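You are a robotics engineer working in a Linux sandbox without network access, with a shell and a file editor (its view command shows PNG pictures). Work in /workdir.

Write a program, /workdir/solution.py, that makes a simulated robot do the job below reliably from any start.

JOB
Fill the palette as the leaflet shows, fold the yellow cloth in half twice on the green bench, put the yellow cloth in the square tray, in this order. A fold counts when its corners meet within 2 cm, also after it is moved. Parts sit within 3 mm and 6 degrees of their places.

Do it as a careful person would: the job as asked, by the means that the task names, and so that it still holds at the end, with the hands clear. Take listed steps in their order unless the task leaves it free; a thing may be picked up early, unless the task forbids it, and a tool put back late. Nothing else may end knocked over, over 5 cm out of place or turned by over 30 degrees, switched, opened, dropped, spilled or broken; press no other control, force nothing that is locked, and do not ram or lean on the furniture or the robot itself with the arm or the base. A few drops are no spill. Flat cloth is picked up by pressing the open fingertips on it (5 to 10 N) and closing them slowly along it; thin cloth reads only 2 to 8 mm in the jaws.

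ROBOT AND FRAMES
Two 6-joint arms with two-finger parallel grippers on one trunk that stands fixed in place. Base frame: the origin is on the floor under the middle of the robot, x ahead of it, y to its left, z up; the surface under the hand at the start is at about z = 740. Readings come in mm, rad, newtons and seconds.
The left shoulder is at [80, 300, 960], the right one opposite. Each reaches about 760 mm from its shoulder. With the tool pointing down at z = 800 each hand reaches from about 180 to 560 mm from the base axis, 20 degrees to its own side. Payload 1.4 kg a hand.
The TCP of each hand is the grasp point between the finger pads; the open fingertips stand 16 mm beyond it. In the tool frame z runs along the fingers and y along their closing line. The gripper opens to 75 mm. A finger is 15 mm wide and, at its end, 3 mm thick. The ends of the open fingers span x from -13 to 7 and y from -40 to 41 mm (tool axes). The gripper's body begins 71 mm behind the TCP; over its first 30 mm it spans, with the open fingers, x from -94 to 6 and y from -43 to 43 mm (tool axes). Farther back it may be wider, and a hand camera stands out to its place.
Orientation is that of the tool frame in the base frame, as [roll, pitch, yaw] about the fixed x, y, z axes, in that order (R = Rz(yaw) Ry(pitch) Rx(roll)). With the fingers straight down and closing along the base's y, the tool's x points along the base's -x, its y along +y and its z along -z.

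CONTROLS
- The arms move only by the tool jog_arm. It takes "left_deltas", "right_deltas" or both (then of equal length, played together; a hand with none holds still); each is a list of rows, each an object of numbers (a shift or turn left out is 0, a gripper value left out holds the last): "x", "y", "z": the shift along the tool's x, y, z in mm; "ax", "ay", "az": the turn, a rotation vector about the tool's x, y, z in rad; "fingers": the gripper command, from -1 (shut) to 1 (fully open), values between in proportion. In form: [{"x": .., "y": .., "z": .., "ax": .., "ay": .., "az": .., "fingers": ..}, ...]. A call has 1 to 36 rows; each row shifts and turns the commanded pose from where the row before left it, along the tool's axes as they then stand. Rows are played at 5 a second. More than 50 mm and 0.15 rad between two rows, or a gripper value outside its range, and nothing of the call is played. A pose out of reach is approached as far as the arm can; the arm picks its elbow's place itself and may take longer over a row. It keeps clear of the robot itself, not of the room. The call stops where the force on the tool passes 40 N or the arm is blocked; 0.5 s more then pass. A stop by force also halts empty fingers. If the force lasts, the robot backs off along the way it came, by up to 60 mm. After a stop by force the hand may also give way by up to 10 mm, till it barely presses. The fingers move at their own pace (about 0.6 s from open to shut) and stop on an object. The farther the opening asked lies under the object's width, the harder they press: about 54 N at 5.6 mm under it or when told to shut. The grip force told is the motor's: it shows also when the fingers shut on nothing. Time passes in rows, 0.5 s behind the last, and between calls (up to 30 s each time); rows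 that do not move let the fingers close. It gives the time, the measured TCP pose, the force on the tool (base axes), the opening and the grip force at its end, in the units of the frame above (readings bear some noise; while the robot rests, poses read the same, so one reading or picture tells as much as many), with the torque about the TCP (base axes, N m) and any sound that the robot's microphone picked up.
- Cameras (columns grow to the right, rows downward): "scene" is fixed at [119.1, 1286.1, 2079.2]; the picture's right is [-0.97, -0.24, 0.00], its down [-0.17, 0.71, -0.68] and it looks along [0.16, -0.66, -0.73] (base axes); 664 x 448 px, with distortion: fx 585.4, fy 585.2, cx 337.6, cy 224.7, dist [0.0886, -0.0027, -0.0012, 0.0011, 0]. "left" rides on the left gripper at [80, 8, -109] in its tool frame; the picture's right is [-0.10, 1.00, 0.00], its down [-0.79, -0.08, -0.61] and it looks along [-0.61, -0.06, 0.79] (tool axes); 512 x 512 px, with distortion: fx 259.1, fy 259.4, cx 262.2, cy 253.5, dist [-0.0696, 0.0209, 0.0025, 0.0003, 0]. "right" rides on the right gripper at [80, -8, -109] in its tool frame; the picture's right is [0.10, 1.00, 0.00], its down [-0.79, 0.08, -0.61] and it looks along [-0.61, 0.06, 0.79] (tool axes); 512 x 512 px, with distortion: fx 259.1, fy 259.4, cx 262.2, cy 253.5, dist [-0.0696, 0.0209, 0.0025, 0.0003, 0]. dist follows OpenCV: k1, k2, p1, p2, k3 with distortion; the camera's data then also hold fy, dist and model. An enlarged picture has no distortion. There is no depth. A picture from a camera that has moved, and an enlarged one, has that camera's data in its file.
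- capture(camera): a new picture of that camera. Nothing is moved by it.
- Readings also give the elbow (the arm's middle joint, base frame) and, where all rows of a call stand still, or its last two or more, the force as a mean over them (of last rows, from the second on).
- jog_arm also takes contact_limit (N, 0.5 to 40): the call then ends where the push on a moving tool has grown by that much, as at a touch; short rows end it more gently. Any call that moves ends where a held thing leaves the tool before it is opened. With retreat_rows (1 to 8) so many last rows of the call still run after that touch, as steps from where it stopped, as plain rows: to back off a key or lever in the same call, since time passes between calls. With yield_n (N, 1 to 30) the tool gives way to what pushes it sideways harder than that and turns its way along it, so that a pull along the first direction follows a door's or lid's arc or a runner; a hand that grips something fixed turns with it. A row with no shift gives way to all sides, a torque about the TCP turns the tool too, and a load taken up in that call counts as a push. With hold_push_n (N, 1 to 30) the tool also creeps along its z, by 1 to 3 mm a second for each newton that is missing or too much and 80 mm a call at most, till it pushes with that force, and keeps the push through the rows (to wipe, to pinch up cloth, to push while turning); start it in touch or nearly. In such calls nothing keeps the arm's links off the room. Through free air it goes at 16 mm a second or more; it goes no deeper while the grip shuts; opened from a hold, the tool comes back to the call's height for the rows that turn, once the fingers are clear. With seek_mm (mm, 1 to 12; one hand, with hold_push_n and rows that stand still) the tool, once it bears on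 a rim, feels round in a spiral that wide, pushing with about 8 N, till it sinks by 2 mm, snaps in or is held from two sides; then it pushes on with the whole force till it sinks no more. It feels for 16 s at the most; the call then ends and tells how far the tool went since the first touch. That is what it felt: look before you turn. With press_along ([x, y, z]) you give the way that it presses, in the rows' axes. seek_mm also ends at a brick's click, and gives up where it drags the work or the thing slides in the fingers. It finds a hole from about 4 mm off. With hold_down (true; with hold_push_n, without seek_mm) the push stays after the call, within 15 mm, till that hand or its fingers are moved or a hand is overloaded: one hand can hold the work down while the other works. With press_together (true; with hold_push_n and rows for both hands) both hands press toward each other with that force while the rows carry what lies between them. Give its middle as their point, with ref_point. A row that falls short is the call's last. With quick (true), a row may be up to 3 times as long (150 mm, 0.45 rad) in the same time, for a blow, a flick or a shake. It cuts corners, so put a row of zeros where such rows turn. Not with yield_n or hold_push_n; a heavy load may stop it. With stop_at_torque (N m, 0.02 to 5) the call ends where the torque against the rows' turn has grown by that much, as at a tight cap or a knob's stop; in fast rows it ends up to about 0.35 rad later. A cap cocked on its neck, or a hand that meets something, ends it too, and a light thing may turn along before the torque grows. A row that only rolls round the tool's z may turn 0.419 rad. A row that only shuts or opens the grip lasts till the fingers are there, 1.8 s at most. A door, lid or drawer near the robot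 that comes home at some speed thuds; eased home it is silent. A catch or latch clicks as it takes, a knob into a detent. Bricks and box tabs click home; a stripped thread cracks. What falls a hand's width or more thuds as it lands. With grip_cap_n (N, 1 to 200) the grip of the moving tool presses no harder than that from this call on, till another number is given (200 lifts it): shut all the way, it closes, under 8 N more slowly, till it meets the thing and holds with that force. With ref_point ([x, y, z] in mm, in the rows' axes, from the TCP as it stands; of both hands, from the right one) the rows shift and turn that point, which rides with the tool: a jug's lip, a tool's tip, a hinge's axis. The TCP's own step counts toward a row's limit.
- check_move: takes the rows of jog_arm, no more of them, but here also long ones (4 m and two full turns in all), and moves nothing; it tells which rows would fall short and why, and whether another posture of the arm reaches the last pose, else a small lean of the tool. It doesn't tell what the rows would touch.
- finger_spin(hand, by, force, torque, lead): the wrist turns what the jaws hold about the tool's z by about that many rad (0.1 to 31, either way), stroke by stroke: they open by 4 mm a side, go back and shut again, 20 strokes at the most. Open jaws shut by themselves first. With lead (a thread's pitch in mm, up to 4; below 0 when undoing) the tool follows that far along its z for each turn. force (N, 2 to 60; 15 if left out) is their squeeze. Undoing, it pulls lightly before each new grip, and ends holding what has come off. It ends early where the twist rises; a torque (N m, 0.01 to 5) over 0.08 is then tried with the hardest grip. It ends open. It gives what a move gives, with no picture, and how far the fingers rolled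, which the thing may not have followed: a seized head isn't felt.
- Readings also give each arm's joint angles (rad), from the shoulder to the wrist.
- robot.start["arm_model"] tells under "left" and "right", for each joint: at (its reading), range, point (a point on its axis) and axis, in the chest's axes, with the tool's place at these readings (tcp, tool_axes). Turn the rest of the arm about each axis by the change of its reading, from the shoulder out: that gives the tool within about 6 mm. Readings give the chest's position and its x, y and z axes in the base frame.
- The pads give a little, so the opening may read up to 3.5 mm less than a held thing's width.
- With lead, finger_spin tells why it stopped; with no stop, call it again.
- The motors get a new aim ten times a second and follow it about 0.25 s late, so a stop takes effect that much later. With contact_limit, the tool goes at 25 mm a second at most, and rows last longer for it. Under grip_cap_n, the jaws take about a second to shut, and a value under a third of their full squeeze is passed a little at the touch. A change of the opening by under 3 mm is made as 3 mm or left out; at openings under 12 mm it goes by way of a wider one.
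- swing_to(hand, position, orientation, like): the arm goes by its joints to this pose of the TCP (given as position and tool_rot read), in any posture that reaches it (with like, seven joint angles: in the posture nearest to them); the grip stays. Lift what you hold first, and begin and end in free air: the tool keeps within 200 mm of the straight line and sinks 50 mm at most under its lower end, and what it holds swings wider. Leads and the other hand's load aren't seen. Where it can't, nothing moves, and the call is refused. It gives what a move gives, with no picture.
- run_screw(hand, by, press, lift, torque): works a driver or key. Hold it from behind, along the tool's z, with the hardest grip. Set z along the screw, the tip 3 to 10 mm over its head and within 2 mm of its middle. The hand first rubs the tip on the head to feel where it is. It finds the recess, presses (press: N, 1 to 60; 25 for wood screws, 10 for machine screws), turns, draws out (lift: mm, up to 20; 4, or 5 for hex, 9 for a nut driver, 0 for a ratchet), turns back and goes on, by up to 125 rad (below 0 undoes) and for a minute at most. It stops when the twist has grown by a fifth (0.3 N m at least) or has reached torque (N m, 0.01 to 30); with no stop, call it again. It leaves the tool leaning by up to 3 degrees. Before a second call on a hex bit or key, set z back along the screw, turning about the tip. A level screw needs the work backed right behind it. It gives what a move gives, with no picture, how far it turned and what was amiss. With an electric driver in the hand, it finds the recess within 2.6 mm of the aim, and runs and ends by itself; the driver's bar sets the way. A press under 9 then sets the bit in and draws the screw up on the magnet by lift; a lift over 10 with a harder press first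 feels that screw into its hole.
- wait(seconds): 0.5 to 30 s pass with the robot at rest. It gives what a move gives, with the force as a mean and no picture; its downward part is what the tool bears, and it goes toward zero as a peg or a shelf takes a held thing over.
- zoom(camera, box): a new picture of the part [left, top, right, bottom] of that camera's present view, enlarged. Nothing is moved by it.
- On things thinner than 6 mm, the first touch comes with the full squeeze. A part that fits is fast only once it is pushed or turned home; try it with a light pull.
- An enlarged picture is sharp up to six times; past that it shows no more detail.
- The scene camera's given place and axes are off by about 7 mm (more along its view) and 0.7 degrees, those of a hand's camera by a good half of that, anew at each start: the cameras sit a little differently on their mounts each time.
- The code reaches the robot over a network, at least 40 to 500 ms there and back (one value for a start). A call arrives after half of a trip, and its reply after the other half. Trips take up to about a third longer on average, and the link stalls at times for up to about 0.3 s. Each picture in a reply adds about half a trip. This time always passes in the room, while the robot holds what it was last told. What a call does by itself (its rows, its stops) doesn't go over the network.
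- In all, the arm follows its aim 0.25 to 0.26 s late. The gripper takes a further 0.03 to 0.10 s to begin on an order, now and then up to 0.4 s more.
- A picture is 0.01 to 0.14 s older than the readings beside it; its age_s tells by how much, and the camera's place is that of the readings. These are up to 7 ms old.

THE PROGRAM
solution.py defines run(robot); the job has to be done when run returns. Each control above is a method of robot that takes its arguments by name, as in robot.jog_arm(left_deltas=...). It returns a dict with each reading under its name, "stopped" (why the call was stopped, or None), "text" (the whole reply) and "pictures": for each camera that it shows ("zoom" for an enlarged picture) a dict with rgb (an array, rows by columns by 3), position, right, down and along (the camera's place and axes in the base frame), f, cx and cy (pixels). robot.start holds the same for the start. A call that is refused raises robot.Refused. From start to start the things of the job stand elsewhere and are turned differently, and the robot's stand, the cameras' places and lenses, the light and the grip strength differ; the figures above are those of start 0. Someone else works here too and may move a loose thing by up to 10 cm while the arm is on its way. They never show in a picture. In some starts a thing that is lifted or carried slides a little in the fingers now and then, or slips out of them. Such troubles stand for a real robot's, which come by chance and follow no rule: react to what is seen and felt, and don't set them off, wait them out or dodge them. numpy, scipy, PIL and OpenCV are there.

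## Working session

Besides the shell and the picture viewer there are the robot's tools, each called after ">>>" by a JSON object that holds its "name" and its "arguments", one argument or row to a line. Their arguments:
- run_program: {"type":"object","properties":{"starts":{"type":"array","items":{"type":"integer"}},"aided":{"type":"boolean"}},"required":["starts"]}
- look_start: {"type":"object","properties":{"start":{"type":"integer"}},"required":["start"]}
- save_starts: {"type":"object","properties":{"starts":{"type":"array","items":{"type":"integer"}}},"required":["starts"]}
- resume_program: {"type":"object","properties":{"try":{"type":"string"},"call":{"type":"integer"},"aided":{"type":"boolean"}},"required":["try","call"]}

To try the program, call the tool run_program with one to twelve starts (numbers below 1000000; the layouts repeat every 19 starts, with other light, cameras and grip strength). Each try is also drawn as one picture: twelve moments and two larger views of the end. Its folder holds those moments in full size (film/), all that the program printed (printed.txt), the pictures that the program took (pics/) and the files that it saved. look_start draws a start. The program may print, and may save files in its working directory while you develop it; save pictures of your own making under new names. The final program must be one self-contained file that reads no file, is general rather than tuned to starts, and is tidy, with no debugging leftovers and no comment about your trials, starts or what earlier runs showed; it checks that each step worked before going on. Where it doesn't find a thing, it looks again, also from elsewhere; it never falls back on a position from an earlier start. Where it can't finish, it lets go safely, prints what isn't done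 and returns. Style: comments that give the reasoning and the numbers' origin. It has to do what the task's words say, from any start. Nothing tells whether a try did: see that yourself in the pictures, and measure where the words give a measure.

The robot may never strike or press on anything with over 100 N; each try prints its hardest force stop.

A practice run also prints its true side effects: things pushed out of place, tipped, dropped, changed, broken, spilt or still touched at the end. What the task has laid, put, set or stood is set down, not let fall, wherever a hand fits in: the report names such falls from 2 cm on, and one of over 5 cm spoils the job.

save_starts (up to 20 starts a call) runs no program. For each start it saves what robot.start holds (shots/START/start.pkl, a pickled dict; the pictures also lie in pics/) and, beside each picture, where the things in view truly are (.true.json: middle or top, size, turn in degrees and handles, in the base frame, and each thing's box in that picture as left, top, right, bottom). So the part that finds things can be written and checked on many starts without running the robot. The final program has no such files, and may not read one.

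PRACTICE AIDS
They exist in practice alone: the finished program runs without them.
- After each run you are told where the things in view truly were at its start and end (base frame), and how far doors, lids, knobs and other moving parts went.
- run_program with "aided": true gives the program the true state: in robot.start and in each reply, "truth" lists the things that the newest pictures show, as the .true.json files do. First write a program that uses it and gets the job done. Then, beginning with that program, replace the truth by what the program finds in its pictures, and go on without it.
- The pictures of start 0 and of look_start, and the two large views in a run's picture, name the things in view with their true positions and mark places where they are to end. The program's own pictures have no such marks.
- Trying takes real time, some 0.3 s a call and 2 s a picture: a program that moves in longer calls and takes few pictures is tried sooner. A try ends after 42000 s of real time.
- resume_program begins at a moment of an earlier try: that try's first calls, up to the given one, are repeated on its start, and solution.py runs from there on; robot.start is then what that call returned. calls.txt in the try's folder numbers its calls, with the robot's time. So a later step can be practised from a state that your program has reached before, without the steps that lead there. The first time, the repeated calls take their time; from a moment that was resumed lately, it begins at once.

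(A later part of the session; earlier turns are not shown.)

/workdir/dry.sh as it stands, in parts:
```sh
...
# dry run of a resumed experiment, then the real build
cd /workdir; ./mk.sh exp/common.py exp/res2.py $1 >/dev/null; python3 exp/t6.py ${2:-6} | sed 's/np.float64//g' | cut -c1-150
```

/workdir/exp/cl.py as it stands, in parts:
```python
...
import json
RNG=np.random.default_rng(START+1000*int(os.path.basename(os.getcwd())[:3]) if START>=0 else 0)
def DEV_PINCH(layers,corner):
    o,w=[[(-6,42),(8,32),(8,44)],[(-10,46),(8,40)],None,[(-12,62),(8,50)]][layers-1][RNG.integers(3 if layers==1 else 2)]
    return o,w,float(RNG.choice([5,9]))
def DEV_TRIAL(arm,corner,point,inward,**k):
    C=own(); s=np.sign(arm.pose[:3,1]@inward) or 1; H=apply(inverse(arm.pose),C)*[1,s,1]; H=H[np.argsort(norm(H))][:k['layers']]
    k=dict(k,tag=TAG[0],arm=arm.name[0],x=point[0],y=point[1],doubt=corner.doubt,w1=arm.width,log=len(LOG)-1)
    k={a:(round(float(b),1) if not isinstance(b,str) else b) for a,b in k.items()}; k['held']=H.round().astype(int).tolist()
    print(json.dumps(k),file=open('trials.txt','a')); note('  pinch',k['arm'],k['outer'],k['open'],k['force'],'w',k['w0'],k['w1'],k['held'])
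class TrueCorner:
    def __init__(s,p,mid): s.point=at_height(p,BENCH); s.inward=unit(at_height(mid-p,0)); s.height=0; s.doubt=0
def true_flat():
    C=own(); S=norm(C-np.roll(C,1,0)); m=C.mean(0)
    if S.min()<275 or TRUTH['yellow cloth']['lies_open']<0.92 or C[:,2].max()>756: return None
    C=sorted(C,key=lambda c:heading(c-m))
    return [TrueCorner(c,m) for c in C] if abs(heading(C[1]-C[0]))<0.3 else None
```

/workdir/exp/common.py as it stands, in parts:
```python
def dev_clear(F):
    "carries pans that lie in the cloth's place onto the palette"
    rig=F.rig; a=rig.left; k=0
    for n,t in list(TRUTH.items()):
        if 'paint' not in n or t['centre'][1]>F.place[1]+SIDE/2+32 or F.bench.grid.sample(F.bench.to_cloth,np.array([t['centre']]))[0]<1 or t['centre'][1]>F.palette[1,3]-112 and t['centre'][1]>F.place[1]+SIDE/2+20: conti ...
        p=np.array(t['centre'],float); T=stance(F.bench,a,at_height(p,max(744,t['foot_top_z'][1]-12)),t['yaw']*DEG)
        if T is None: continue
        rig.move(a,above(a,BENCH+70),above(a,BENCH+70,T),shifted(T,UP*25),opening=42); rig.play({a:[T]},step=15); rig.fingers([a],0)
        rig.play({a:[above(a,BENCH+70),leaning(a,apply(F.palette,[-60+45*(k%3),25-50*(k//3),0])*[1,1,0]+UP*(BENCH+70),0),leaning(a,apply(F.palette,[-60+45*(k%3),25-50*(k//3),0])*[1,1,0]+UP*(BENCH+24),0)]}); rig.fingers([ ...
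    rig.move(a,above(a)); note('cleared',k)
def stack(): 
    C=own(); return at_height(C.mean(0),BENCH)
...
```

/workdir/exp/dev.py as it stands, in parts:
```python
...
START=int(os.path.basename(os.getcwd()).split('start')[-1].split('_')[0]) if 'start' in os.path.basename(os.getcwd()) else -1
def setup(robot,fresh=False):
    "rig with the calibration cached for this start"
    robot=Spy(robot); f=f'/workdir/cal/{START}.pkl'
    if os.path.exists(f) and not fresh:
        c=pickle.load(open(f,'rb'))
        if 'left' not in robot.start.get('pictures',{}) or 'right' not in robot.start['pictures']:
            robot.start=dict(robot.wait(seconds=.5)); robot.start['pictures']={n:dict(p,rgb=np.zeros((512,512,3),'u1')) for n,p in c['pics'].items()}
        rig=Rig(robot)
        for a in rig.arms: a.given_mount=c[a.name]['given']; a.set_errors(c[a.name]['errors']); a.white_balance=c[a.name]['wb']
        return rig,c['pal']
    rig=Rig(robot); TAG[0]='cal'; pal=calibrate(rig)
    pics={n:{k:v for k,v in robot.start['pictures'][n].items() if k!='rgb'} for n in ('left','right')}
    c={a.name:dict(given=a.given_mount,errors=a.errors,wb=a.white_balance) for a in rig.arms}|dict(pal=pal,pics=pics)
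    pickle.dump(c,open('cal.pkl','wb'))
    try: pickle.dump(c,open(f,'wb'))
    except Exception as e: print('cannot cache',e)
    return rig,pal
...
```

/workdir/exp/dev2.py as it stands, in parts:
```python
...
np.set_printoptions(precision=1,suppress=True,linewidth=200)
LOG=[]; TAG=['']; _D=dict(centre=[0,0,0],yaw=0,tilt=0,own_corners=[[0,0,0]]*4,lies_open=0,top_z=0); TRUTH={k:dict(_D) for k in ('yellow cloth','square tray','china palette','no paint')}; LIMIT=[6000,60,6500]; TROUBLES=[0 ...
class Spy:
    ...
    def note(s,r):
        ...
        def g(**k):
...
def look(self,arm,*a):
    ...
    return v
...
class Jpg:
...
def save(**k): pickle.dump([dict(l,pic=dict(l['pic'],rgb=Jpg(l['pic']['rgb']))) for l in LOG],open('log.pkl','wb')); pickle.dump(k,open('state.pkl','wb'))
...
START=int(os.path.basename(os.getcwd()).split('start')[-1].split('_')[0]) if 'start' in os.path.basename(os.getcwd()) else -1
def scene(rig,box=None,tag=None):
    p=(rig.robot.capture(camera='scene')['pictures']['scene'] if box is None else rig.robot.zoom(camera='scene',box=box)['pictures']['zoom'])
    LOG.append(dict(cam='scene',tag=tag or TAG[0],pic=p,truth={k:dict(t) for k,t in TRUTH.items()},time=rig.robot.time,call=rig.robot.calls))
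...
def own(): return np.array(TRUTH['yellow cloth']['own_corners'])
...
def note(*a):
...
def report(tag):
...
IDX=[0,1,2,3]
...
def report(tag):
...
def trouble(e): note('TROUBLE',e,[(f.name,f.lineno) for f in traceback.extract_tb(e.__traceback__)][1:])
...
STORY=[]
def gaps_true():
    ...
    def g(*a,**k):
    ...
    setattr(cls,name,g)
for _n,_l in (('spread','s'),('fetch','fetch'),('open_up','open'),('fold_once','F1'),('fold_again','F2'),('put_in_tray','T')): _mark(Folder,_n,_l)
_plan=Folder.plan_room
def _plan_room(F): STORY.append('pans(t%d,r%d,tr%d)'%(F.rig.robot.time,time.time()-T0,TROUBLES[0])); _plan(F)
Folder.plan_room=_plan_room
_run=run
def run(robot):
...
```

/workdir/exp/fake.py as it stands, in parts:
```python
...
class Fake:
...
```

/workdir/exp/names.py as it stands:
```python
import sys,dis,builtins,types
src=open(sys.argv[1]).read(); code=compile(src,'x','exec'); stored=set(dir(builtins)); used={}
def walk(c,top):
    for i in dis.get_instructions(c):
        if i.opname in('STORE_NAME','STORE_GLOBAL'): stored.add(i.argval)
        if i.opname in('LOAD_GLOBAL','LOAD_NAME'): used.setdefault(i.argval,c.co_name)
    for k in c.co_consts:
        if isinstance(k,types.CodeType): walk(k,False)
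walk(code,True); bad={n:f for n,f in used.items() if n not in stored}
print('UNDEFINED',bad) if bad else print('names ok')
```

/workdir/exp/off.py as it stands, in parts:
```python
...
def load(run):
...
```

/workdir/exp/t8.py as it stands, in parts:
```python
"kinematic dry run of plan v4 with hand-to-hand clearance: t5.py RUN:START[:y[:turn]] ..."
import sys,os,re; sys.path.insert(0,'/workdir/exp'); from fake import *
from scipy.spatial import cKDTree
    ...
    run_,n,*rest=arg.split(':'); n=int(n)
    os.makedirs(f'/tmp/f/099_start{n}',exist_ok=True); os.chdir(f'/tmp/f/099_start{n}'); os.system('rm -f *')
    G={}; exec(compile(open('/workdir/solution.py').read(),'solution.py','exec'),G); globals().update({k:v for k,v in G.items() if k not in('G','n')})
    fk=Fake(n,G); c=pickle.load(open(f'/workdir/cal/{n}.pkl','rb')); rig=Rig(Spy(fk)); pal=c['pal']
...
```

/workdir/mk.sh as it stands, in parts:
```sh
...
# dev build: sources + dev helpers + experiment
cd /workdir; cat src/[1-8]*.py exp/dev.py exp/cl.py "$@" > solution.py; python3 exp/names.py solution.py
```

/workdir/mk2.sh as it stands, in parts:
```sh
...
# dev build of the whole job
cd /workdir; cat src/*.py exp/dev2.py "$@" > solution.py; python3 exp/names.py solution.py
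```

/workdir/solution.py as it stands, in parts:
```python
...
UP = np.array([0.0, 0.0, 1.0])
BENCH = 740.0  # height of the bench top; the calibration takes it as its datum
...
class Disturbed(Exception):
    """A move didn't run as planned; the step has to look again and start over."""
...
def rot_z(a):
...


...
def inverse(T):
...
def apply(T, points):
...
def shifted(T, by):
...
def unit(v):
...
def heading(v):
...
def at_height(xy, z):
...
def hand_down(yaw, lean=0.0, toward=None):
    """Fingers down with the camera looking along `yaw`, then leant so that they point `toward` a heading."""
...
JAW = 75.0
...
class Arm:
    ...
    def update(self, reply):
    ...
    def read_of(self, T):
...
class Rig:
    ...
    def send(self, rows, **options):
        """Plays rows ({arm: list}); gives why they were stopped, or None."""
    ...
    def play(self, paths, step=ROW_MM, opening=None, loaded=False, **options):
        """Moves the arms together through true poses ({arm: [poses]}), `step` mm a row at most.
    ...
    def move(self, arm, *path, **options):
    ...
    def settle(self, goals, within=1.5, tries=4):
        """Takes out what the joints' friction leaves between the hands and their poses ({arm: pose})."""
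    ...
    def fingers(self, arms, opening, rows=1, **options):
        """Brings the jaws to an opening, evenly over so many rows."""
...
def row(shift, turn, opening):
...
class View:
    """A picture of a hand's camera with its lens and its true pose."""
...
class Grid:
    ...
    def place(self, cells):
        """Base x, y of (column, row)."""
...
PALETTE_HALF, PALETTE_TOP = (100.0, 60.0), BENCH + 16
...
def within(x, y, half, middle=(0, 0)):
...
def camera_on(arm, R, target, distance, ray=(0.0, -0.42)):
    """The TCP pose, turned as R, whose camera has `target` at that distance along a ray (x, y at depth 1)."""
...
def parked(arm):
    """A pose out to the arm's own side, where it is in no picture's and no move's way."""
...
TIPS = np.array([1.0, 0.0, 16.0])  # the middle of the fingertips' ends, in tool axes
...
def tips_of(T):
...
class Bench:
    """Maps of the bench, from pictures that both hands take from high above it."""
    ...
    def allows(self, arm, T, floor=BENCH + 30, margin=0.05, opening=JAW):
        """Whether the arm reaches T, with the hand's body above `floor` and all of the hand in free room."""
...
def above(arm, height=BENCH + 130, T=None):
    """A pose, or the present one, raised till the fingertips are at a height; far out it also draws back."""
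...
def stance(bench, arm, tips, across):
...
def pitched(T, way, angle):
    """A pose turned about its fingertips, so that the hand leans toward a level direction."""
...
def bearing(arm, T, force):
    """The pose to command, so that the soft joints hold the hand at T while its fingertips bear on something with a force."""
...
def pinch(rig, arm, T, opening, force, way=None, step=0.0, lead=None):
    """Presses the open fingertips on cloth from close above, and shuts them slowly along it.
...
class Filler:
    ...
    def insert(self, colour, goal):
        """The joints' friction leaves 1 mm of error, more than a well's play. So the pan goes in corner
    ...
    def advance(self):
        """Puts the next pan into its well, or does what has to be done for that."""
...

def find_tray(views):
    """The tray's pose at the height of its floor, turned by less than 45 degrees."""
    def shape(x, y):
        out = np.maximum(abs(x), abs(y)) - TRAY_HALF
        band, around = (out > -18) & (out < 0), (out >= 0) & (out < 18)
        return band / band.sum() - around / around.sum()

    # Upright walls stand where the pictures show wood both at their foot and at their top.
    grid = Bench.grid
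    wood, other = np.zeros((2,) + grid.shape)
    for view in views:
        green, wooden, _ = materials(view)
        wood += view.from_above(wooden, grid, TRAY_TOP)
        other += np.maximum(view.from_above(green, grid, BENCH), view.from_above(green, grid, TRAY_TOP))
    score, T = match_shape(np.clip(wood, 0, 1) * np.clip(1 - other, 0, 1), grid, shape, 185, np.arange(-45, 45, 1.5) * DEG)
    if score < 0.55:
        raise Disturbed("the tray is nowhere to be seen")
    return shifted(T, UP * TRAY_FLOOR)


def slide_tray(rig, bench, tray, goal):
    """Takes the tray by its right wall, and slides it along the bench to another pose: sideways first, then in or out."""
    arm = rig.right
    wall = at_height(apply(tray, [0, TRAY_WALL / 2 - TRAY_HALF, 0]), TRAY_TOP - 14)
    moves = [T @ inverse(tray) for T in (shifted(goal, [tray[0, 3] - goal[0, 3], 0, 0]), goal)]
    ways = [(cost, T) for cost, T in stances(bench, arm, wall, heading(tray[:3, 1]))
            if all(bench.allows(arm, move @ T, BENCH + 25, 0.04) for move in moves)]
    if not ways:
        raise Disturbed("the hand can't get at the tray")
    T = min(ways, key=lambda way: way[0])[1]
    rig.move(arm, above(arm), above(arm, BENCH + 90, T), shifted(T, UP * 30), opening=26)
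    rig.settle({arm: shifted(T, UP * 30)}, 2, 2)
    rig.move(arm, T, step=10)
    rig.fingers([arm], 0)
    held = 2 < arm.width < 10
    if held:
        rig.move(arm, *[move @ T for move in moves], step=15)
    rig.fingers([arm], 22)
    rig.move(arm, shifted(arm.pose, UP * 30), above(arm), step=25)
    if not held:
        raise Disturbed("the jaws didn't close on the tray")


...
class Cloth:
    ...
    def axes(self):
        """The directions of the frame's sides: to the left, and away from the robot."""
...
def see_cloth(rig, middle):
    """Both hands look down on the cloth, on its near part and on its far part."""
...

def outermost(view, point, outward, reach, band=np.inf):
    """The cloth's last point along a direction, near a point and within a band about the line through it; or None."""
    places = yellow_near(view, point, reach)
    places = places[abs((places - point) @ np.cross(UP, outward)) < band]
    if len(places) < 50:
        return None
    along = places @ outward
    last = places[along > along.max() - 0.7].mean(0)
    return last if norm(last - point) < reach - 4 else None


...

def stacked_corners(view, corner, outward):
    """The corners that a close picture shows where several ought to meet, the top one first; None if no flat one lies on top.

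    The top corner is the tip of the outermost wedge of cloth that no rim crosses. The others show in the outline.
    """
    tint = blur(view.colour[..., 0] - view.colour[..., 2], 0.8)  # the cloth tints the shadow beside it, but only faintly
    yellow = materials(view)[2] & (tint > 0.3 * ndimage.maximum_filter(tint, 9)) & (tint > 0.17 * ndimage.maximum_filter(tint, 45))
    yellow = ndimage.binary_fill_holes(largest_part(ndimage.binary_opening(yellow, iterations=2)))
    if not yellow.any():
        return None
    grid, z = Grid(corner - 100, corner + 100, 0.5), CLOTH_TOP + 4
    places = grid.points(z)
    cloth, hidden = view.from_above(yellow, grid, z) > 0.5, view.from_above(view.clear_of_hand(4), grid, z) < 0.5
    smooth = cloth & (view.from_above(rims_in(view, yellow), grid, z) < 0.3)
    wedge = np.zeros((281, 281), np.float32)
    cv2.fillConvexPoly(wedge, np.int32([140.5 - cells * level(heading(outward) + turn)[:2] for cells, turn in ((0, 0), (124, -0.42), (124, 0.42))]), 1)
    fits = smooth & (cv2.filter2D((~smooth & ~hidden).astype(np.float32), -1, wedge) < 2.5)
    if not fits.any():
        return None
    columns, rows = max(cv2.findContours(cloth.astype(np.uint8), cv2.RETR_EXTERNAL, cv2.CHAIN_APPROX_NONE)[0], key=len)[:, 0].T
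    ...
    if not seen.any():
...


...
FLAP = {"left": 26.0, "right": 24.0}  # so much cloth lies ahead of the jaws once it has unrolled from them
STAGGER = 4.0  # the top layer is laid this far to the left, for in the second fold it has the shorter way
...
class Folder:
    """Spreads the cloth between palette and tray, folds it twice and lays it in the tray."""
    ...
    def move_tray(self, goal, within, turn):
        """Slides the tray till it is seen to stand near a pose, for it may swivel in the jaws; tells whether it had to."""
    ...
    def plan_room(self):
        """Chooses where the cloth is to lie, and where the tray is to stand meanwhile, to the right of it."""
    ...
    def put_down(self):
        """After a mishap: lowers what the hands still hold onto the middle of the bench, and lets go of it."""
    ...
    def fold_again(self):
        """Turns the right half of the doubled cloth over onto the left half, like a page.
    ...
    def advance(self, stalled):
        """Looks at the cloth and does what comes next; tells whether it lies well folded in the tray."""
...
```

```bash
cd /workdir; cat > exp/f1.py <<'E'
import re,glob,sys,numpy as np
np.set_printoptions(precision=1,suppress=True,linewidth=200)
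num=lambda s:np.array([float(x) for x in re.findall(r'-?\d+\.?\d*',s)])
def st(l):
    m=re.search(r'L1 (\[.*?\]) 2-1 (\[.*?\]) \| L4 (\[.*?\]) 3-4 (\[.*?\])',l)
    if not m: return None
    a,b,c,d=map(num,m.groups()); return [(a,a+b),(c,c+d)]
R=[]
for run in sys.argv[1].split(','):
  for f in sorted(glob.glob(f'runs/{run}_start*/notes.txt')):
    held={}; sights={}; over=tips=None; k=0
    for l in open(f):
        m=re.match(r'  pinch (\w+) slid (\[.*?\]) w (\S+) (\S+) lean (\S+) yaw (\S+) held (\[.*?\])',l)
        if m: held[m[1]]=(num(m[2]),float(m[4]),float(m[5]),float(m[6]),num(m[7]))
        m=re.match(r'   sight (\w+) tip (\[.*?\]) edges \[(.*)\] true (\[.*?\])',l)
        if m and 'None' not in m[3]: e=num(m[3]); sights[m[1]]=np.array([e[0],e[4]])
        if l.startswith('  near'): near=st(l)
        if l.startswith('  over'): over=st(l)
        if l.startswith('   tips') and 'floor' in l: tips=num(l)[:6].reshape(2,3)
        if l.startswith('DROPPED'): drop=st(l)
        if l.startswith('FOLD1') and over and tips is not None and st(l):
            fin=st(l); k+=1
            for i,a in enumerate(('left','right')):
                lo,up=fin[i]; h=held[a]; s=1 if i==0 else -1
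                R.append(dict(run=run,s=f.split('start')[1].split('/')[0],k=k,a=a,d=up-lo,flap=tips[i]-drop[i][1],pat=up-drop[i][1],aim=tips[i]-over[i][0],lomove=lo-over[i][0],sight=sights[a]-near[i][0][:2],held=h[4],slid=h[0],w=h[1],lean=h[2],lz=over[i][0][2]-741,uz=up[2]-741,ov=tips[i]-over[i][1]))
            over=tips=None
for a in ('left','right'):
    Q=[r for r in R if r['a']==a]; print(a,len(Q))
    if len(sys.argv)>2:
        for r in sorted(Q,key=lambda r:r['flap'][0]): print(r['run'],r['s'],r['k'],'d',r['d'],'flap',r['flap'].round(),'ov',r['ov'].round(),'held',r['held'].round(),'slid',r['slid'].round(),r['w'],'aim',r['aim'][:2].round(),'lz',r['lz'],'uz',r['uz'])
    for k in ('d','flap','pat','aim','lomove','sight','held','ov'):
        X=np.array([r[k] for r in Q]); m=np.median(X,0); print('  ',k,m,'mad',1.48*np.median(abs(X-m),0),'sd',X.std(0))
E
python3 exp/f1.py 053,056 v | sed 's/\. / /g; s/\.\]/]/g'
```

```text
left 39
053 14 1 d [42 -6 -8] flap [ -9 -16  -8] ov [ -6 -18  -8] held [19 -1  4] slid [12 -1  3] 2.3 aim [ 27 -12] lz 14.0 uz 5.0
056 62 1 d [17 -1  3] flap [  2 -13  -9] ov [-6 -9 -9] held [14  3  4] slid [10  0  3] 2.2 aim [ 12 -10] lz 19.0 uz 18.0
056 64 2 d [23 -4 27] flap [ 11 -17 -17] ov [-17 -21 -14] held [18 10 -5] slid [ 9 -2  2] 2.4 aim [ 25 -19] lz 0.0 uz 27.0
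053 25 2 d [15 -4 29] flap [ 12 -18 -19] ov [-14  -7 -21] held [  6  -1 -10] slid [10  0  4] 1.9 aim [ 26 -21] lz 2.0 uz 31.0
053 21 1 d [5 5 3] flap [ 13 -27   3] ov [ -2 -26   2] held [27 -0 16] slid [11 -0  3] 2.1 aim [ 22 -14] lz 19.0 uz 8.0
053 28 1 d [3 7 5] flap [ 14 -25   4] ov [ -2 -23   4] held [23 -1 17] slid [9 1 4] 2.2 aim [19 -5] lz 19.0 uz 9.0
053 44 1 d [14  7  1] flap [ 14 -26   3] ov [  0 -26   3] held [27 -2 16] slid [10 -1  2] 2.3 aim [ 30 -18] lz 7.0 uz 5.0
056 69 1 d [5 0 9] flap [ 16 -26   4] ov [ -2 -18  -2] held [21  1 10] slid [10 -0  5] 2.3 aim [ 22 -25] lz 0.0 uz 9.0
053 19 1 d [ 7  1 -1] flap [ 18 -24   4] ov [  1 -24   2] held [25 -1 17] slid [8 1 3] 2.2 aim [ 23 -19] lz 11.0 uz 6.0
056 73 2 d [11  6  4] flap [ 18 -26   8] ov [ -6 -25   4] held [26 -8 14] slid [ 5 -0  4] 2.2 aim [ 25 -19] lz 0.0 uz 4.0
053 47 1 d [2 4 3] flap [ 18 -22  -5] ov [ -6 -15  -6] held [15 -0  9] slid [10  0  3] 2.3 aim [16 -6] lz 19.0 uz 13.0
056 72 1 d [ 2 12  0] flap [ 18 -30   4] ov [  1 -32  -8] held [33  1  2] slid [6 1 2] 2.2 aim [ 17 -16] lz 11.0 uz 5.0
056 75 1 d [ 8 -1  7] flap [ 18 -22  -2] ov [ -3 -22   2] held [26  0 12] slid [11 -2  4] 2.3 aim [ 18 -21] lz 12.0 uz 14.0
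053 9 1 d [-1  7  5] flap [ 20 -26  -3] ov [ -3 -15  -5] held [17 -1  9] slid [ 8 -0  3] 2.2 aim [15 -8] lz 19.0 uz 10.0
056 64 1 d [-1  6  2] flap [ 22 -24   2] ov [ -4 -20  -7] held [20 -1 12] slid [ 9 -1  2] 2.7 aim [ 16 -11] lz 18.0 uz 6.0
056 69 4 d [ 6 12 20] flap [ 22 -24   1] ov [-11 -28  -2] held [26  7  1] slid [12 -3 13] 1.9 aim [ 21 -15] lz 3.0 uz 20.0
053 10 1 d [  4  18 -13] flap [ 23 -35   6] ov [  4 -22 -21] held [ 20 -17   2] slid [12  0  3] 2.2 aim [16 -9] lz 19.0 uz 4.0
056 65 3 d [14 19  0] flap [ 23 -36   5] ov [ -2 -35 -13] held [ 27 -15   8] slid [10  1  2] 2.0 aim [ 32 -14] lz 3.0 uz 4.0
056 64 4 d [-2 -8  3] flap [ 24 -30  -7] ov [  8 -16  -8] held [31 -9  3] slid [6 0 3] 2.0 aim [ 22 -26] lz 10.0 uz 10.0
056 69 3 d [ 3  5 19] flap [ 24 -28  -7] ov [ -6 -24 -18] held [23 -5 -3] slid [ 9 -3  5] 2.1 aim [ 26 -20] lz 3.0 uz 20.0
053 38 1 d [0 5 2] flap [ 24 -28   6] ov [  1 -28   4] held [29  0 18] slid [ 9 -1  4] 2.2 aim [ 31 -20] lz 0.0 uz 2.0
056 73 3 d [-5 -8  0] flap [ 25 -24   9] ov [  8 -21   3] held [24 -6 17] slid [10  1  3] 2.4 aim [ 29 -16] lz 0.0 uz 0.0
053 6 1 d [ 5  4 12] flap [ 26 -21  -8] ov [ -6 -15  -9] held [16 -2  5] slid [13  0  2] 2.2 aim [ 29 -13] lz 3.0 uz 16.0
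056 77 1 d [9 5 0] flap [ 26 -25   4] ov [  0 -27   3] held [28  1 20] slid [0 2 4] 2.1 aim [ 25 -18] lz 11.0 uz 7.0
053 2 1 d [4 6 7] flap [ 26 -26  -2] ov [ -6 -16  -5] held [17  0  8] slid [12 -1  3] 2.3 aim [ 20 -17] lz 16.0 uz 12.0
056 65 1 d [ 3 10  5] flap [ 28 -27  12] ov [ -1 -31 -12] held [ 29 -10   9] slid [ 4  2 12] 1.6 aim [ 30 -19] lz 9.0 uz 5.0
056 64 3 d [1 5 5] flap [ 28 -24 -12] ov [ -2 -22  -1] held [24  0  9] slid [10 -1  2] 2.4 aim [ 15 -10] lz 21.0 uz 21.0
056 68 1 d [-4  7  2] flap [ 29 -26   7] ov [ -3 -18  -3] held [18 -2  9] slid [10 -2  3] 2.4 aim [ 16 -17] lz 15.0 uz 4.0
056 77 3 d [-3 -3  4] flap [ 30 -27   4] ov [  8 -33  -4] held [28 -7 -4] slid [11 -7  7] 2.4 aim [ 27 -30] lz 9.0 uz 10.0
056 65 2 d [-7  0 14] flap [ 30 -21 -11] ov [ 15 -16  -2] held [ 20 -16  16] slid [2 0 2] 2.3 aim [ 27 -20] lz 0.0 uz 14.0
053 44 2 d [7 2 1] flap [ 30 -25   8] ov [  8 -24  -1] held [ 26 -10  15] slid [8 0 4] 2.2 aim [ 31 -21] lz 5.0 uz 4.0
056 73 1 d [-6 -1 -2] flap [ 31 -22   6] ov [ -2 -20  -3] held [19 -0  8] slid [11 -2  4] 2.4 aim [ 25 -20] lz 6.0 uz 4.0
056 65 4 d [ 0  6 12] flap [ 32 -19  -4] ov [  2 -18   1] held [21 -2 15] slid [10  0  2] 2.3 aim [ 28 -12] lz 4.0 uz 14.0
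053 14 2 d [ 7  1 -1] flap [ 32 -27   6] ov [  9 -28  -4] held [ 30 -10  14] slid [11 -3  4] 2.7 aim [ 27 -22] lz 16.0 uz 6.0
053 28 2 d [ 4 -6  9] flap [ 32 -26   4] ov [ 10 -14  -7] held [ 17 -12  16] slid [10  0  4] 2.4 aim [ 31 -28] lz 0.0 uz 9.0
053 25 1 d [3 5 2] flap [ 32 -22   9] ov [ -3 -16  -5] held [16 -1 12] slid [11  0  4] 2.6 aim [ 31 -14] lz 0.0 uz 2.0
056 69 2 d [-1 -3 11] flap [ 32 -16  -7] ov [  4 -10  -4] held [11 -3 14] slid [10  0  6] 2.3 aim [ 21 -26] lz 15.0 uz 18.0
053 2 2 d [-10  -5   4] flap [ 34 -20   3] ov [  0 -19   0] held [21 -0 13] slid [9 0 3] 2.5 aim [ 21 -21] lz 10.0 uz 6.0
056 77 2 d [-10  -2   0] flap [ 50 -19  10] ov [  3 -26   2] held [26 -7 17] slid [10  1  3] 2.1 aim [ 39 -18] lz 0.0 uz 0.0
   d [3 4 3] mad [5.9 5.9 4.4] sd [9.3 6.3 8.1]
   flap [ 23.8 -24.8   3.2] mad [8.4 3.7 7.7] sd [9.8 4.6 7.6]
   pat [-2 -1  0] mad [1.5 1.5 1.5] sd [4.1 2.1 2.6]
   aim [ 25.2 -18.2   3.9] mad [ 6.4  4.6 10.4] sd [5.9 5.7 7.9]
   lomove [-7  2 -3] mad [4.4 1.5 4.4] sd [4.2 4.1 4.8]
   sight [-2.9  3.7] mad [4.6 5 ] sd [5.1 5.7]
   held [23.2 -1.4  9.9] mad [6.1 3  8.1] sd [5.7 5.8 7.1]
   ov [ -1.7 -21.2  -3.5] mad [5.6 7.8 7.1] sd [6.5 6.5 6.6]
right 39
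056 73 2 d [18 12  4] flap [10 20  7] ov [-1 18 -1] held [21  0 14] slid [12  2  2] 2.2 aim [28 31] lz 0.0 uz 4.0
056 77 2 d [16 -1  5] flap [11 26  5] ov [ 4 25 -2] held [26  6 13] slid [4 2 2] 2.4 aim [25 22] lz 6.0 uz 5.0
056 69 2 d [25 27  1] flap [12 15  5] ov [0 7 4] held [23  4 16] slid [ 2  1 -1] 1.9 aim [27 29] lz 0.0 uz 1.0
056 65 2 d [ 7  5 -3] flap [13 18  1] ov [-10  19   4] held [24 -1 13] slid [11  1  1] 2.3 aim [12 20] lz 15.0 uz 6.0
056 69 3 d [-11  -9   2] flap [13 25  6] ov [ 9 20 -5] held [24  9 16] slid [7 1 1] 2.1 aim [ 7 10] lz 0.0 uz 2.0
053 44 2 d [ 3 10 22] flap [ 15  24 -14] ov [-5 25 -8] held [25 -0  4] slid [12  5 -2] 2.1 aim [21 25] lz 0.0 uz 22.0
056 75 1 d [ 3 29 31] flap [ 18  12 -27] ov [-18  10 -25] held [  7  -2 -14] slid [10  7  1] 2.3 aim [22 39] lz 0.0 uz 31.0
053 19 1 d [10  3  4] flap [18 28  4] ov [ 6 22 -6] held [25  8 11] slid [10  3  1] 2.2 aim [30 30] lz 2.0 uz 4.0
053 14 1 d [ 0 32 -1] flap [22 21 10] ov [ 2 19 -5] held [16  2  6] slid [15 24  5] 2.3 aim [24 52] lz 3.0 uz 2.0
053 21 1 d [6 6 3] flap [22 26  6] ov [ 5 22 -6] held [23  7 12] slid [9 3 1] 2.3 aim [29 32] lz 2.0 uz 3.0
053 47 1 d [ 7 15  3] flap [22 23  7] ov [ 6 26 -6] held [30  6 12] slid [13  6  2] 2.3 aim [29 37] lz 0.0 uz 3.0
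053 38 1 d [3 8 1] flap [24 25  6] ov [ 6 23 -4] held [25  7 13] slid [9 2 1] 2.2 aim [27 32] lz 3.0 uz 3.0
056 72 1 d [-6 17 15] flap [ 24  23 -10] ov [-14  15 -22] held [16  1 -9] slid [11  9  2] 2.3 aim [23 42] lz 0.0 uz 15.0
053 2 1 d [-2 11  4] flap [24 20  6] ov [ 7 20 -3] held [23  8 14] slid [9 2 2] 2.1 aim [20 32] lz 0.0 uz 4.0
053 28 1 d [ 1  8 -2] flap [25 25  6] ov [ 6 23 -4] held [26  6 16] slid [9 3 2] 2.2 aim [28 32] lz 6.0 uz 4.0
056 69 1 d [-2 11 18] flap [ 25  11 -14] ov [-10 -21 -16] held [-20  -1  -1] slid [ 9  2 -0] 2.1 aim [25 19] lz 0.0 uz 18.0
056 64 1 d [-5 14  2] flap [25 20  4] ov [ 6 20 -4] held [21 10 13] slid [11  5  2] 2.2 aim [22 32] lz 6.0 uz 5.0
056 64 4 d [ 5 18 25] flap [ 26  17 -16] ov [-15  20 -15] held [ 11   4 -11] slid [11  7  3] 2.4 aim [28 40] lz 0.0 uz 25.0
056 77 1 d [-3 12  2] flap [27 22  8] ov [ 4 22 -3] held [24  8 14] slid [8 1 2] 2.4 aim [20 31] lz 0.0 uz 2.0
053 2 2 d [-5 20 22] flap [ 28  15 -18] ov [  8  12 -14] held [14 14  5] slid [1 2 2] 2.5 aim [17 35] lz 12.0 uz 27.0
056 64 3 d [-8 13  9] flap [28 25 -8] ov [-16   8 -22] held [  3  -1 -13] slid [10  7  3] 2.6 aim [20 38] lz 5.0 uz 13.0
056 77 3 d [-10  24  -2] flap [30 31 11] ov [ 8 28 -2] held [24 11  7] slid [18 13  5] 2.4 aim [24 50] lz 1.0 uz 0.0
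053 14 2 d [-15   9   7] flap [30 27 -1] ov [ -8  18 -12] held [18 -1  3] slid [ 6 -0  0] 2.3 aim [19 29] lz 1.0 uz 7.0
053 9 1 d [-12  10   1] flap [31 24 10] ov [ 6 21 -3] held [24  7 13] slid [8 4 2] 2.2 aim [18 34] lz 0.0 uz 1.0
056 69 4 d [-2 17 -1] flap [31 22  1] ov [-1 23 -4] held [26  6 12] slid [ 6  0 -0] 2.1 aim [19 29] lz 10.0 uz 7.0
056 62 1 d [-9 16  1] flap [32 22  9] ov [ 6 20 -6] held [24  7 11] slid [10  8  3] 2.2 aim [21 37] lz 1.0 uz 1.0
053 10 1 d [-1 13  9] flap [32 22 -4] ov [  0  20 -14] held [21  8  4] slid [ 8  3 -0] 2.2 aim [36 32] lz 4.0 uz 11.0
053 25 1 d [-4  6  1] flap [32 31  7] ov [ 5 27 -5] held [29  5 11] slid [ 9  4 -0] 2.2 aim [23 33] lz 0.0 uz 1.0
056 65 4 d [-14  14  -6] flap [33 18 10] ov [ 1 23  1] held [24 -1 13] slid [10  3  2] 2.3 aim [17 29] lz 10.0 uz 0.0
056 73 3 d [-7 16  0] flap [33 20 10] ov [13 15  3] held [24  7 18] slid [3 2 2] 2.2 aim [24 36] lz 0.0 uz 0.0
056 68 1 d [-13   7   0] flap [33 25 11] ov [ 5 23 -3] held [25  5 13] slid [9 4 3] 2.4 aim [17 32] lz 0.0 uz 0.0
056 65 3 d [-16  17  11] flap [34 18 -3] ov [-10   8 -16] held [10  0 -1] slid [9 2 2] 2.0 aim [12 36] lz 0.0 uz 11.0
053 25 2 d [-9 15  0] flap [34 19  8] ov [-3 27 -1] held [31  2 11] slid [9 4 1] 2.2 aim [25 34] lz 0.0 uz 0.0
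056 64 2 d [-40  22  -6] flap [35 17 -2] ov [ -4  12 -11] held [11  3  3] slid [11  5  3] 2.7 aim [19 32] lz 17.0 uz 10.0
056 65 1 d [-11  11  -2] flap [36 25  8] ov [ 7 18 -5] held [21  8 15] slid [9 2 1] 2.3 aim [18 31] lz 3.0 uz 0.0
053 28 2 d [-9  8 14] flap [37 28 -6] ov [  6  16 -14] held [13  4 -1] slid [10  5  3] 2.0 aim [28 30] lz 0.0 uz 14.0
053 6 1 d [-1 11  1] flap [37 25  7] ov [ 5 26 -6] held [29  6 14] slid [ 9  3 -0] 2.2 aim [29 34] lz 0.0 uz 1.0
056 73 1 d [-18  14   0] flap [40 36 11] ov [ 8 27 -6] held [31  9  8] slid [ 9 14  4] 2.8 aim [27 46] lz 0.0 uz 0.0
053 44 1 d [-2  8  9] flap [41 25 -0] ov [10 20 -8] held [23 12 13] slid [10  4  0] 2.2 aim [25 33] lz 0.0 uz 9.0
   d [-3 12  2] mad [8.9 5.9 4.4] sd [11.1  7.7  8.5]
   flap [27.7 22.8  5.7] mad [8.1 4.6 6.5] sd [8.2 5.1 9.2]
   pat [-3  1  0] mad [3  1.5 0 ] sd [4.4 1.7 1.6]
   aim [23.4 31.8  7.7] mad [5.9 4.3 3.1] sd [5.6 7.6 4.5]
   lomove [-5 -1  0] mad [4.4 1.5 0 ] sd [4.3 2.8 1.8]
   sight [-1.8  0.5] mad [3.1 3.1] sd [4.7 5.5]
   held [23.6  5.9 12.1] mad [3.7 3.7 4.7] sd [9.2 4  8.3]
   ov [ 5.1 20  -5.3] mad [4.4 4.3 4.6] sd [8  8.4 6.9]
```

```bash
cd /workdir; python3 - <<'E'
d=open('exp/dev.py').read(); d2=open('exp/dev2.py').read(); c=open('exp/common.py').read()
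s=d2[:d2.index('_run=run')]+d[d.index('def setup('):d.index('def scene(rig')]+c[:c.index('def stack')]+'''
RNG=np.random.default_rng(START+1000*int(os.path.basename(os.getcwd())[:3]) if START>=0 else 0)
def say(tag):
    "true corner offsets into the story"
    C=own()[IDX]; I=lambda v:','.join('%d'%round(x) for x in v); D=gaps_true(); report(tag)
    STORY.append('\\n %s '%tag+('%s | %s'%(I(C[1]-C[0]),I(C[2]-C[3])) if D[-1]>150 else '%s | %s | %s = %d'%(I(C[1]-C[0]),I(C[2]-C[0]),I(C[3]-C[0]),D[-1])))
def ready(rig,pal):
    F=Folder(rig,pal); F.plan_room(); dev_clear(F); F.move_tray(F.tray_aside,22,.14); return F
def until(F,done,rounds):
    for _ in range(rounds):
        if done(): return True
        try: F.advance(False)
        except Disturbed as e: trouble(e); F.put_down()
    return done()
def run(robot):
    rig=None
    try:
        rig,pal=setup(robot); main(rig,pal)
    except (Exception,KeyboardInterrupt) as e:
        tb=traceback.extract_tb(e.__traceback__); print('EXC',repr(e)[:150],[(f.name,f.lineno) for f in tb][1:])
    finally:
        print(' '.join(STORY),'| real',round(time.time()-T0),file=open('story.txt','w')); save()
'''
open('exp/dev3.py','w').write(s)
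E
cat > mk3.sh <<'E'
#!/bin/sh
# dev build of an experiment on the cloth
cd /workdir; cat src/[1-8]*.py exp/dev3.py "$@" > solution.py; python3 exp/names.py solution.py
E
chmod +x mk3.sh
cat > exp/e40.py <<'E'
# ironing strokes after both folds, then gathering
LIMIT[:]=[2000,8,1900]
FLAP.update(left=33.0,right=33.0); STAGGER=0.0
def iron(F,arm,end,way,tilt,force,wide=JAW):
    rig=F.rig
    last=stance(F.bench,arm,end-way*wide/2,heading(way))
    if last is None: raise Disturbed('no stance')
    T=pitched(shifted(last,-way*(wide-14)/2),-way,tilt)
    rig.move(arm,above(arm,BENCH+45),above(arm,BENCH+45,T),shifted(T,UP*16),opening=14)
    rig.settle({arm:shifted(T,UP*16)},2,2)
    rig.play({arm:[T]},step=6)
    rig.play({arm:[bearing(arm,shifted(T,UP*2),-UP*force*.85)]},step=6,loaded=True)
    down,forward=np.array([-UP,way])@T[:3,:3]
    def press(widths): return rig.send({arm:[row(forward*go/2,[0,0,0],w) for w,go in zip(widths,np.diff(widths,prepend=widths[0]))]},hold_push_n=force,press_along=down.tolist(),ref_point=TIPS.tolist())
    press([14]*4); a=arm.pose; report('   pressed')
    st=press([*np.linspace(14,wide,13),wide]); b=arm.pose
    arm.opening,arm.aim=wide,arm.read_of(bearing(arm,arm.pose,-UP*force*.85))
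    tl=lambda P:round(float(np.arcsin(P[2,1]*np.sign(P[:3,1]@way))),3)
    note('  IRON',arm.name,'tilt',tilt,tl(a),tl(b),'force',force,'down',tips_of(a)-tips_of(T),'slid',tips_of(b)-tips_of(a),st,'lean',round(np.arccos(-T[2,2]),2)); report('   swept')
    rig.play({arm:[above(arm,tips_of(arm.pose)[2]+12,arm.pose)]},step=10); rig.move(arm,above(arm,BENCH+55,arm.pose))
TILT=[0.02,0.05][START%2]
def snap(F,arm,p,outward):
    rig=F.rig
    for turn in (0,0.3,-0.3,0.6,-0.6):
        T=above(arm,BENCH+50,camera_on(arm,hand_down(heading(-outward)+turn,0.28),p,190,(0,-0.35)))
        if F.bench.allows(arm,T,BENCH+40,0.04): rig.move(arm,T,opening=JAW); rig.look(arm,p,150); break
def pat_border(F,start,end):
    rig=F.rig; way=unit(start-end); far=np.cross(way,UP); say('drop'); TAG[0]='iron1'
    for arm,c in ((rig.left,start),(rig.right,end)):
        p=c-way*arm.side*16; o=unit(way*arm.side-far)
        snap(F,arm,c,o); iron(F,arm,p-far*12,-far,TILT,6); snap(F,arm,c,o)
    say('iron%.2f'%TILT)
Folder.pat_border=pat_border
def room_to_palette(F,p,way):
    for k in range(-20,30):
        if within(*apply(inverse(F.palette),p+way*k)[:2],np.add(PALETTE_HALF,9)): return k
    return 30
def gather(F,kind,corner,way,far):
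    rig,arm=F.rig,F.rig.left; o=unit(way-far); C=own()
    if kind=='diag':
        tip=at_height(C.mean(0),BENCH); tip=tip+o*((C-tip)@o).max(); opening=40
        T=stance(F.bench,arm,tip-o*(opening/2-5),heading(o))
        rig.move(arm,above(arm,BENCH+50,T),opening=opening); pinch(rig,arm,T,opening,8,-o,3.0,2.0)
    else:
        tip=at_height(C.mean(0),BENCH); opening=56
        T=stance(F.bench,arm,tip-o*8,heading(o)+np.pi/2)
        rig.move(arm,above(arm,BENCH+50,T),opening=opening); pinch(rig,arm,T,opening,6)
    note('  gather w',arm.width); say('  '+kind+' shut')
    rig.play({arm:[above(arm,tips_of(arm.pose)[2]+3,arm.pose)]},step=10)
    rig.fingers([arm],20,2); rig.move(arm,above(arm,BENCH+55,arm.pose),step=15); snap(F,arm,corner,o); say(kind)
def main(rig,pal):
    F=ready(rig,pal); F.place[1]-=0; arm=rig.left
    if not until(F,lambda:F.folded,4): return
    F.cloth=see_cloth(rig,F.spot); F.fold_again(); say('fold2'); TAG[0]='iron2'
    F.cloth=see_cloth(rig,F.spot); way,far=F.cloth.axes(); o=unit(way-far); rig.move(rig.right,parked(rig.right))
    c=at_height(own().mean(0),BENCH); snap(F,arm,c,o)
    p=c+far*12; iron(F,arm,p+way*min(12,room_to_palette(F,p,way)),way,TILT,6); snap(F,arm,c,o); say('iron y')
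    c=at_height(own().mean(0),BENCH); iron(F,arm,c-way*12-far*14,-far,TILT,6); snap(F,arm,c,o); say('iron x')
    TAG[0]='gather'
    for kind in (['diag','side'] if START%4<2 else ['side','diag']):
        c=at_height(own().mean(0),BENCH); note('room',room_to_palette(F,c,o),room_to_palette(F,c,way)); gather(F,kind,c,way,far)
E
cat > exp/t9.py <<'E'
"kinematic dry run of main(): t9.py START"
import sys,os,re; sys.path.insert(0,'/workdir/exp'); from fake import *
for n in map(int,sys.argv[1:]):
    os.makedirs(f'/tmp/f/099_start{n}',exist_ok=True); os.chdir(f'/tmp/f/099_start{n}'); os.system('rm -f *')
    G={}; exec(compile(open('/workdir/solution.py').read(),'solution.py','exec'),G); globals().update({k:v for k,v in G.items() if k not in('G','n')})
    fk=Fake(n,G); rig,pal=setup(fk); fk.rig=rig; LIMIT[:]=[1e5,100,1e5]
    L=pickle.load(open(f'/workdir/runs/053_start{n}/log.pkl','rb'))
    def mk(l):
        a=getattr(rig,l['cam']); r,w=a.read,a.width; a.read=l['read']; a.width=l['width']; v=View(l['pic'],a); a.read,a.width=r,w; return v
    B=Bench([mk(l) for l in L[:6]],pal); G['survey']=lambda *a:B; st=G['slide_tray']
    def st2(r,b,t,g): o=fk.shut; fk.shut=6; st(r,b,t,g); fk.shut=o; G['find_tray']=lambda v:g
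    G['slide_tray']=st2; G['outermost']=lambda v,p,*a:p; G['stacked_corners']=lambda v,c,o:np.array([c,c])
    def true(C): TRUTH['yellow cloth']=dict(TRUTH['yellow cloth'],own_corners=np.array(C).tolist())
    sq=lambda m,hx,hy,a=0:np.array([m+rot_z(a)@[x*hx,y*hy,0] for x,y in ((-1,-1),(1,-1),(1,1),(-1,1))])
    def after(name,g):
        f=getattr(Folder,name)
        def h(F,*a): r=f(F,*a); g(F); return r
        setattr(Folder,name,h)
    def flat(F): fk.poly=sq(F.place,154,154); true(fk.poly); fk.shut=2.2
    def half(F): fk.poly=sq(at_height([F.hem+67,F.place[1]-5],740),78,154); true(fk.poly[[3,3,0,0]]); fk.shut=4; IDX[:]=[0,1,2,3]
    def quarter(F): fk.poly=sq(at_height([F.hem+67,F.place[1]+67],740),78,82); fk.shut=4.5; true(fk.poly[[3,3,3,3]])
    def intray(F): fk.poly=sq(F.tray[:3,3],78,82); true(fk.poly[[3,3,3,3]])
    after('plan_room',flat); after('fold_once',half); after('fold_again',quarter); after('put_in_tray',intray)
    try: main(rig,pal)
    except Exception as e: print('EXC',repr(e),[(x.name,x.lineno) for x in traceback.extract_tb(e.__traceback__)][1:])
    print(n,round(fk.t),' '.join(STORY).replace('\n',';')[:600]); sys.stdout.flush(); os.system('grep -h "TROUB\|IRON\|^room" notes.txt | cut -c1-200')
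E
./mk3.sh exp/e40.py; python3 exp/t9.py 6 10 2>&1 | tail -30
```

```text
names ok
/workdir/exp/t9.py:26: SyntaxWarning: invalid escape sequence '\|'
  print(n,round(fk.t),' '.join(STORY).replace('\n',';')[:600]); sys.stdout.flush(); os.system('grep -h "TROUB\|IRON\|^room" notes.txt | cut -c1-200')
EXC KeyError('foot_top_z') [('main', 2772), ('ready', 2706), ('dev_clear', 2694)]
6 0 pans(t0,r0,tr0)
room [439.  49. 740.] end -399
EXC KeyError('foot_top_z') [('main', 2772), ('ready', 2706), ('dev_clear', 2694)]
10 0 pans(t0,r0,tr0)
room [439.  49. 740.] end -447
```

```bash
cd /workdir; sed -i "s/if 'paint' not in n or/if 'paint pan' not in n or/" exp/dev3.py; sed -i 's/os.system(.grep -h "TROUB/os.system(r'"'"'grep -h "TROUB/' exp/t9.py; ./mk3.sh exp/e40.py; python3 exp/t9.py 6 10 2>&1 | tail -30
```

```text
names ok
6 268 pans(t0,r0,tr0) s F1 ; drop 308,308,0 | -308,308,0 ; iron0.02 308,308,0 | -308,308,0 F2 ; fold2 0,0,0 | 0,0,0 | 0,0,0 = 0 ; iron y 0,0,0 | 0,0,0 | 0,0,0 = 0 ; iron x 0,0,0 | 0,0,0 | 0,0,0 = 0 ;   side shut 0,0,0 | 0,0,0 | 0,0,0 = 0 ; side 0,0,0 | 0,0,0 | 0,0,0 = 0 ;   diag shut 0,0,0 | 0,0,0 | 0,0,0 = 0 ; diag 0,0,0 | 0,0,0 | 0,0,0 = 0
room [439.  49. 740.] end -399
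  IRON left tilt 0.02 0.04 0.04 force 6 down [-5.4 -0.9 -5.5] slid [-30.5  -0.8   0.7] None lean 0.02
  IRON right tilt 0.02 0.041 0.036 force 6 down [-5.5 -2.6 -7.2] slid [-29.6   1.2   1.1] None lean 0.02
  IRON left tilt 0.02 0.031 0.031 force 6 down [-0.4  2.5 -4.1] slid [-0.6 30.5  0.4] None lean 0.02
  IRON left tilt 0.02 0.039 0.039 force 6 down [-4.9 -1.1 -4.4] slid [-30.5  -0.8   0.6] None lean 0.02
room 14 11
room 14 11
10 263 pans(t0,r0,tr0) s F1 ; drop 308,308,0 | -308,308,0 ; iron0.02 308,308,0 | -308,308,0 F2 ; fold2 0,0,0 | 0,0,0 | 0,0,0 = 0 ; iron y 0,0,0 | 0,0,0 | 0,0,0 = 0 ; iron x 0,0,0 | 0,0,0 | 0,0,0 = 0 ;   side shut 0,0,0 | 0,0,0 | 0,0,0 = 0 ; side 0,0,0 | 0,0,0 | 0,0,0 = 0 ;   diag shut 0,0,0 | 0,0,0 | 0,0,0 = 0 ; diag 0,0,0 | 0,0,0 | 0,0,0 = 0
room [439.  49. 740.] end -447
  IRON left tilt 0.02 0.031 0.033 force 6 down [-3.  -2.5 -5.8] slid [-30.7  -4.    1.9] None lean 0.02
  IRON right tilt 0.02 0.038 0.038 force 6 down [-4.5 -0.3 -7.7] slid [-30.6   2.2   1.3] None lean 0.02
  IRON left tilt 0.02 0.026 0.03 force 6 down [ 1.4  1.2 -4.5] slid [-2.4 31.4  1.7] None lean 0.02
  IRON left tilt 0.02 0.03 0.032 force 6 down [-2.7 -2.7 -4.6] slid [-30.8  -4.    1.8] None lean 0.02
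room 30 30
room 30 30
```

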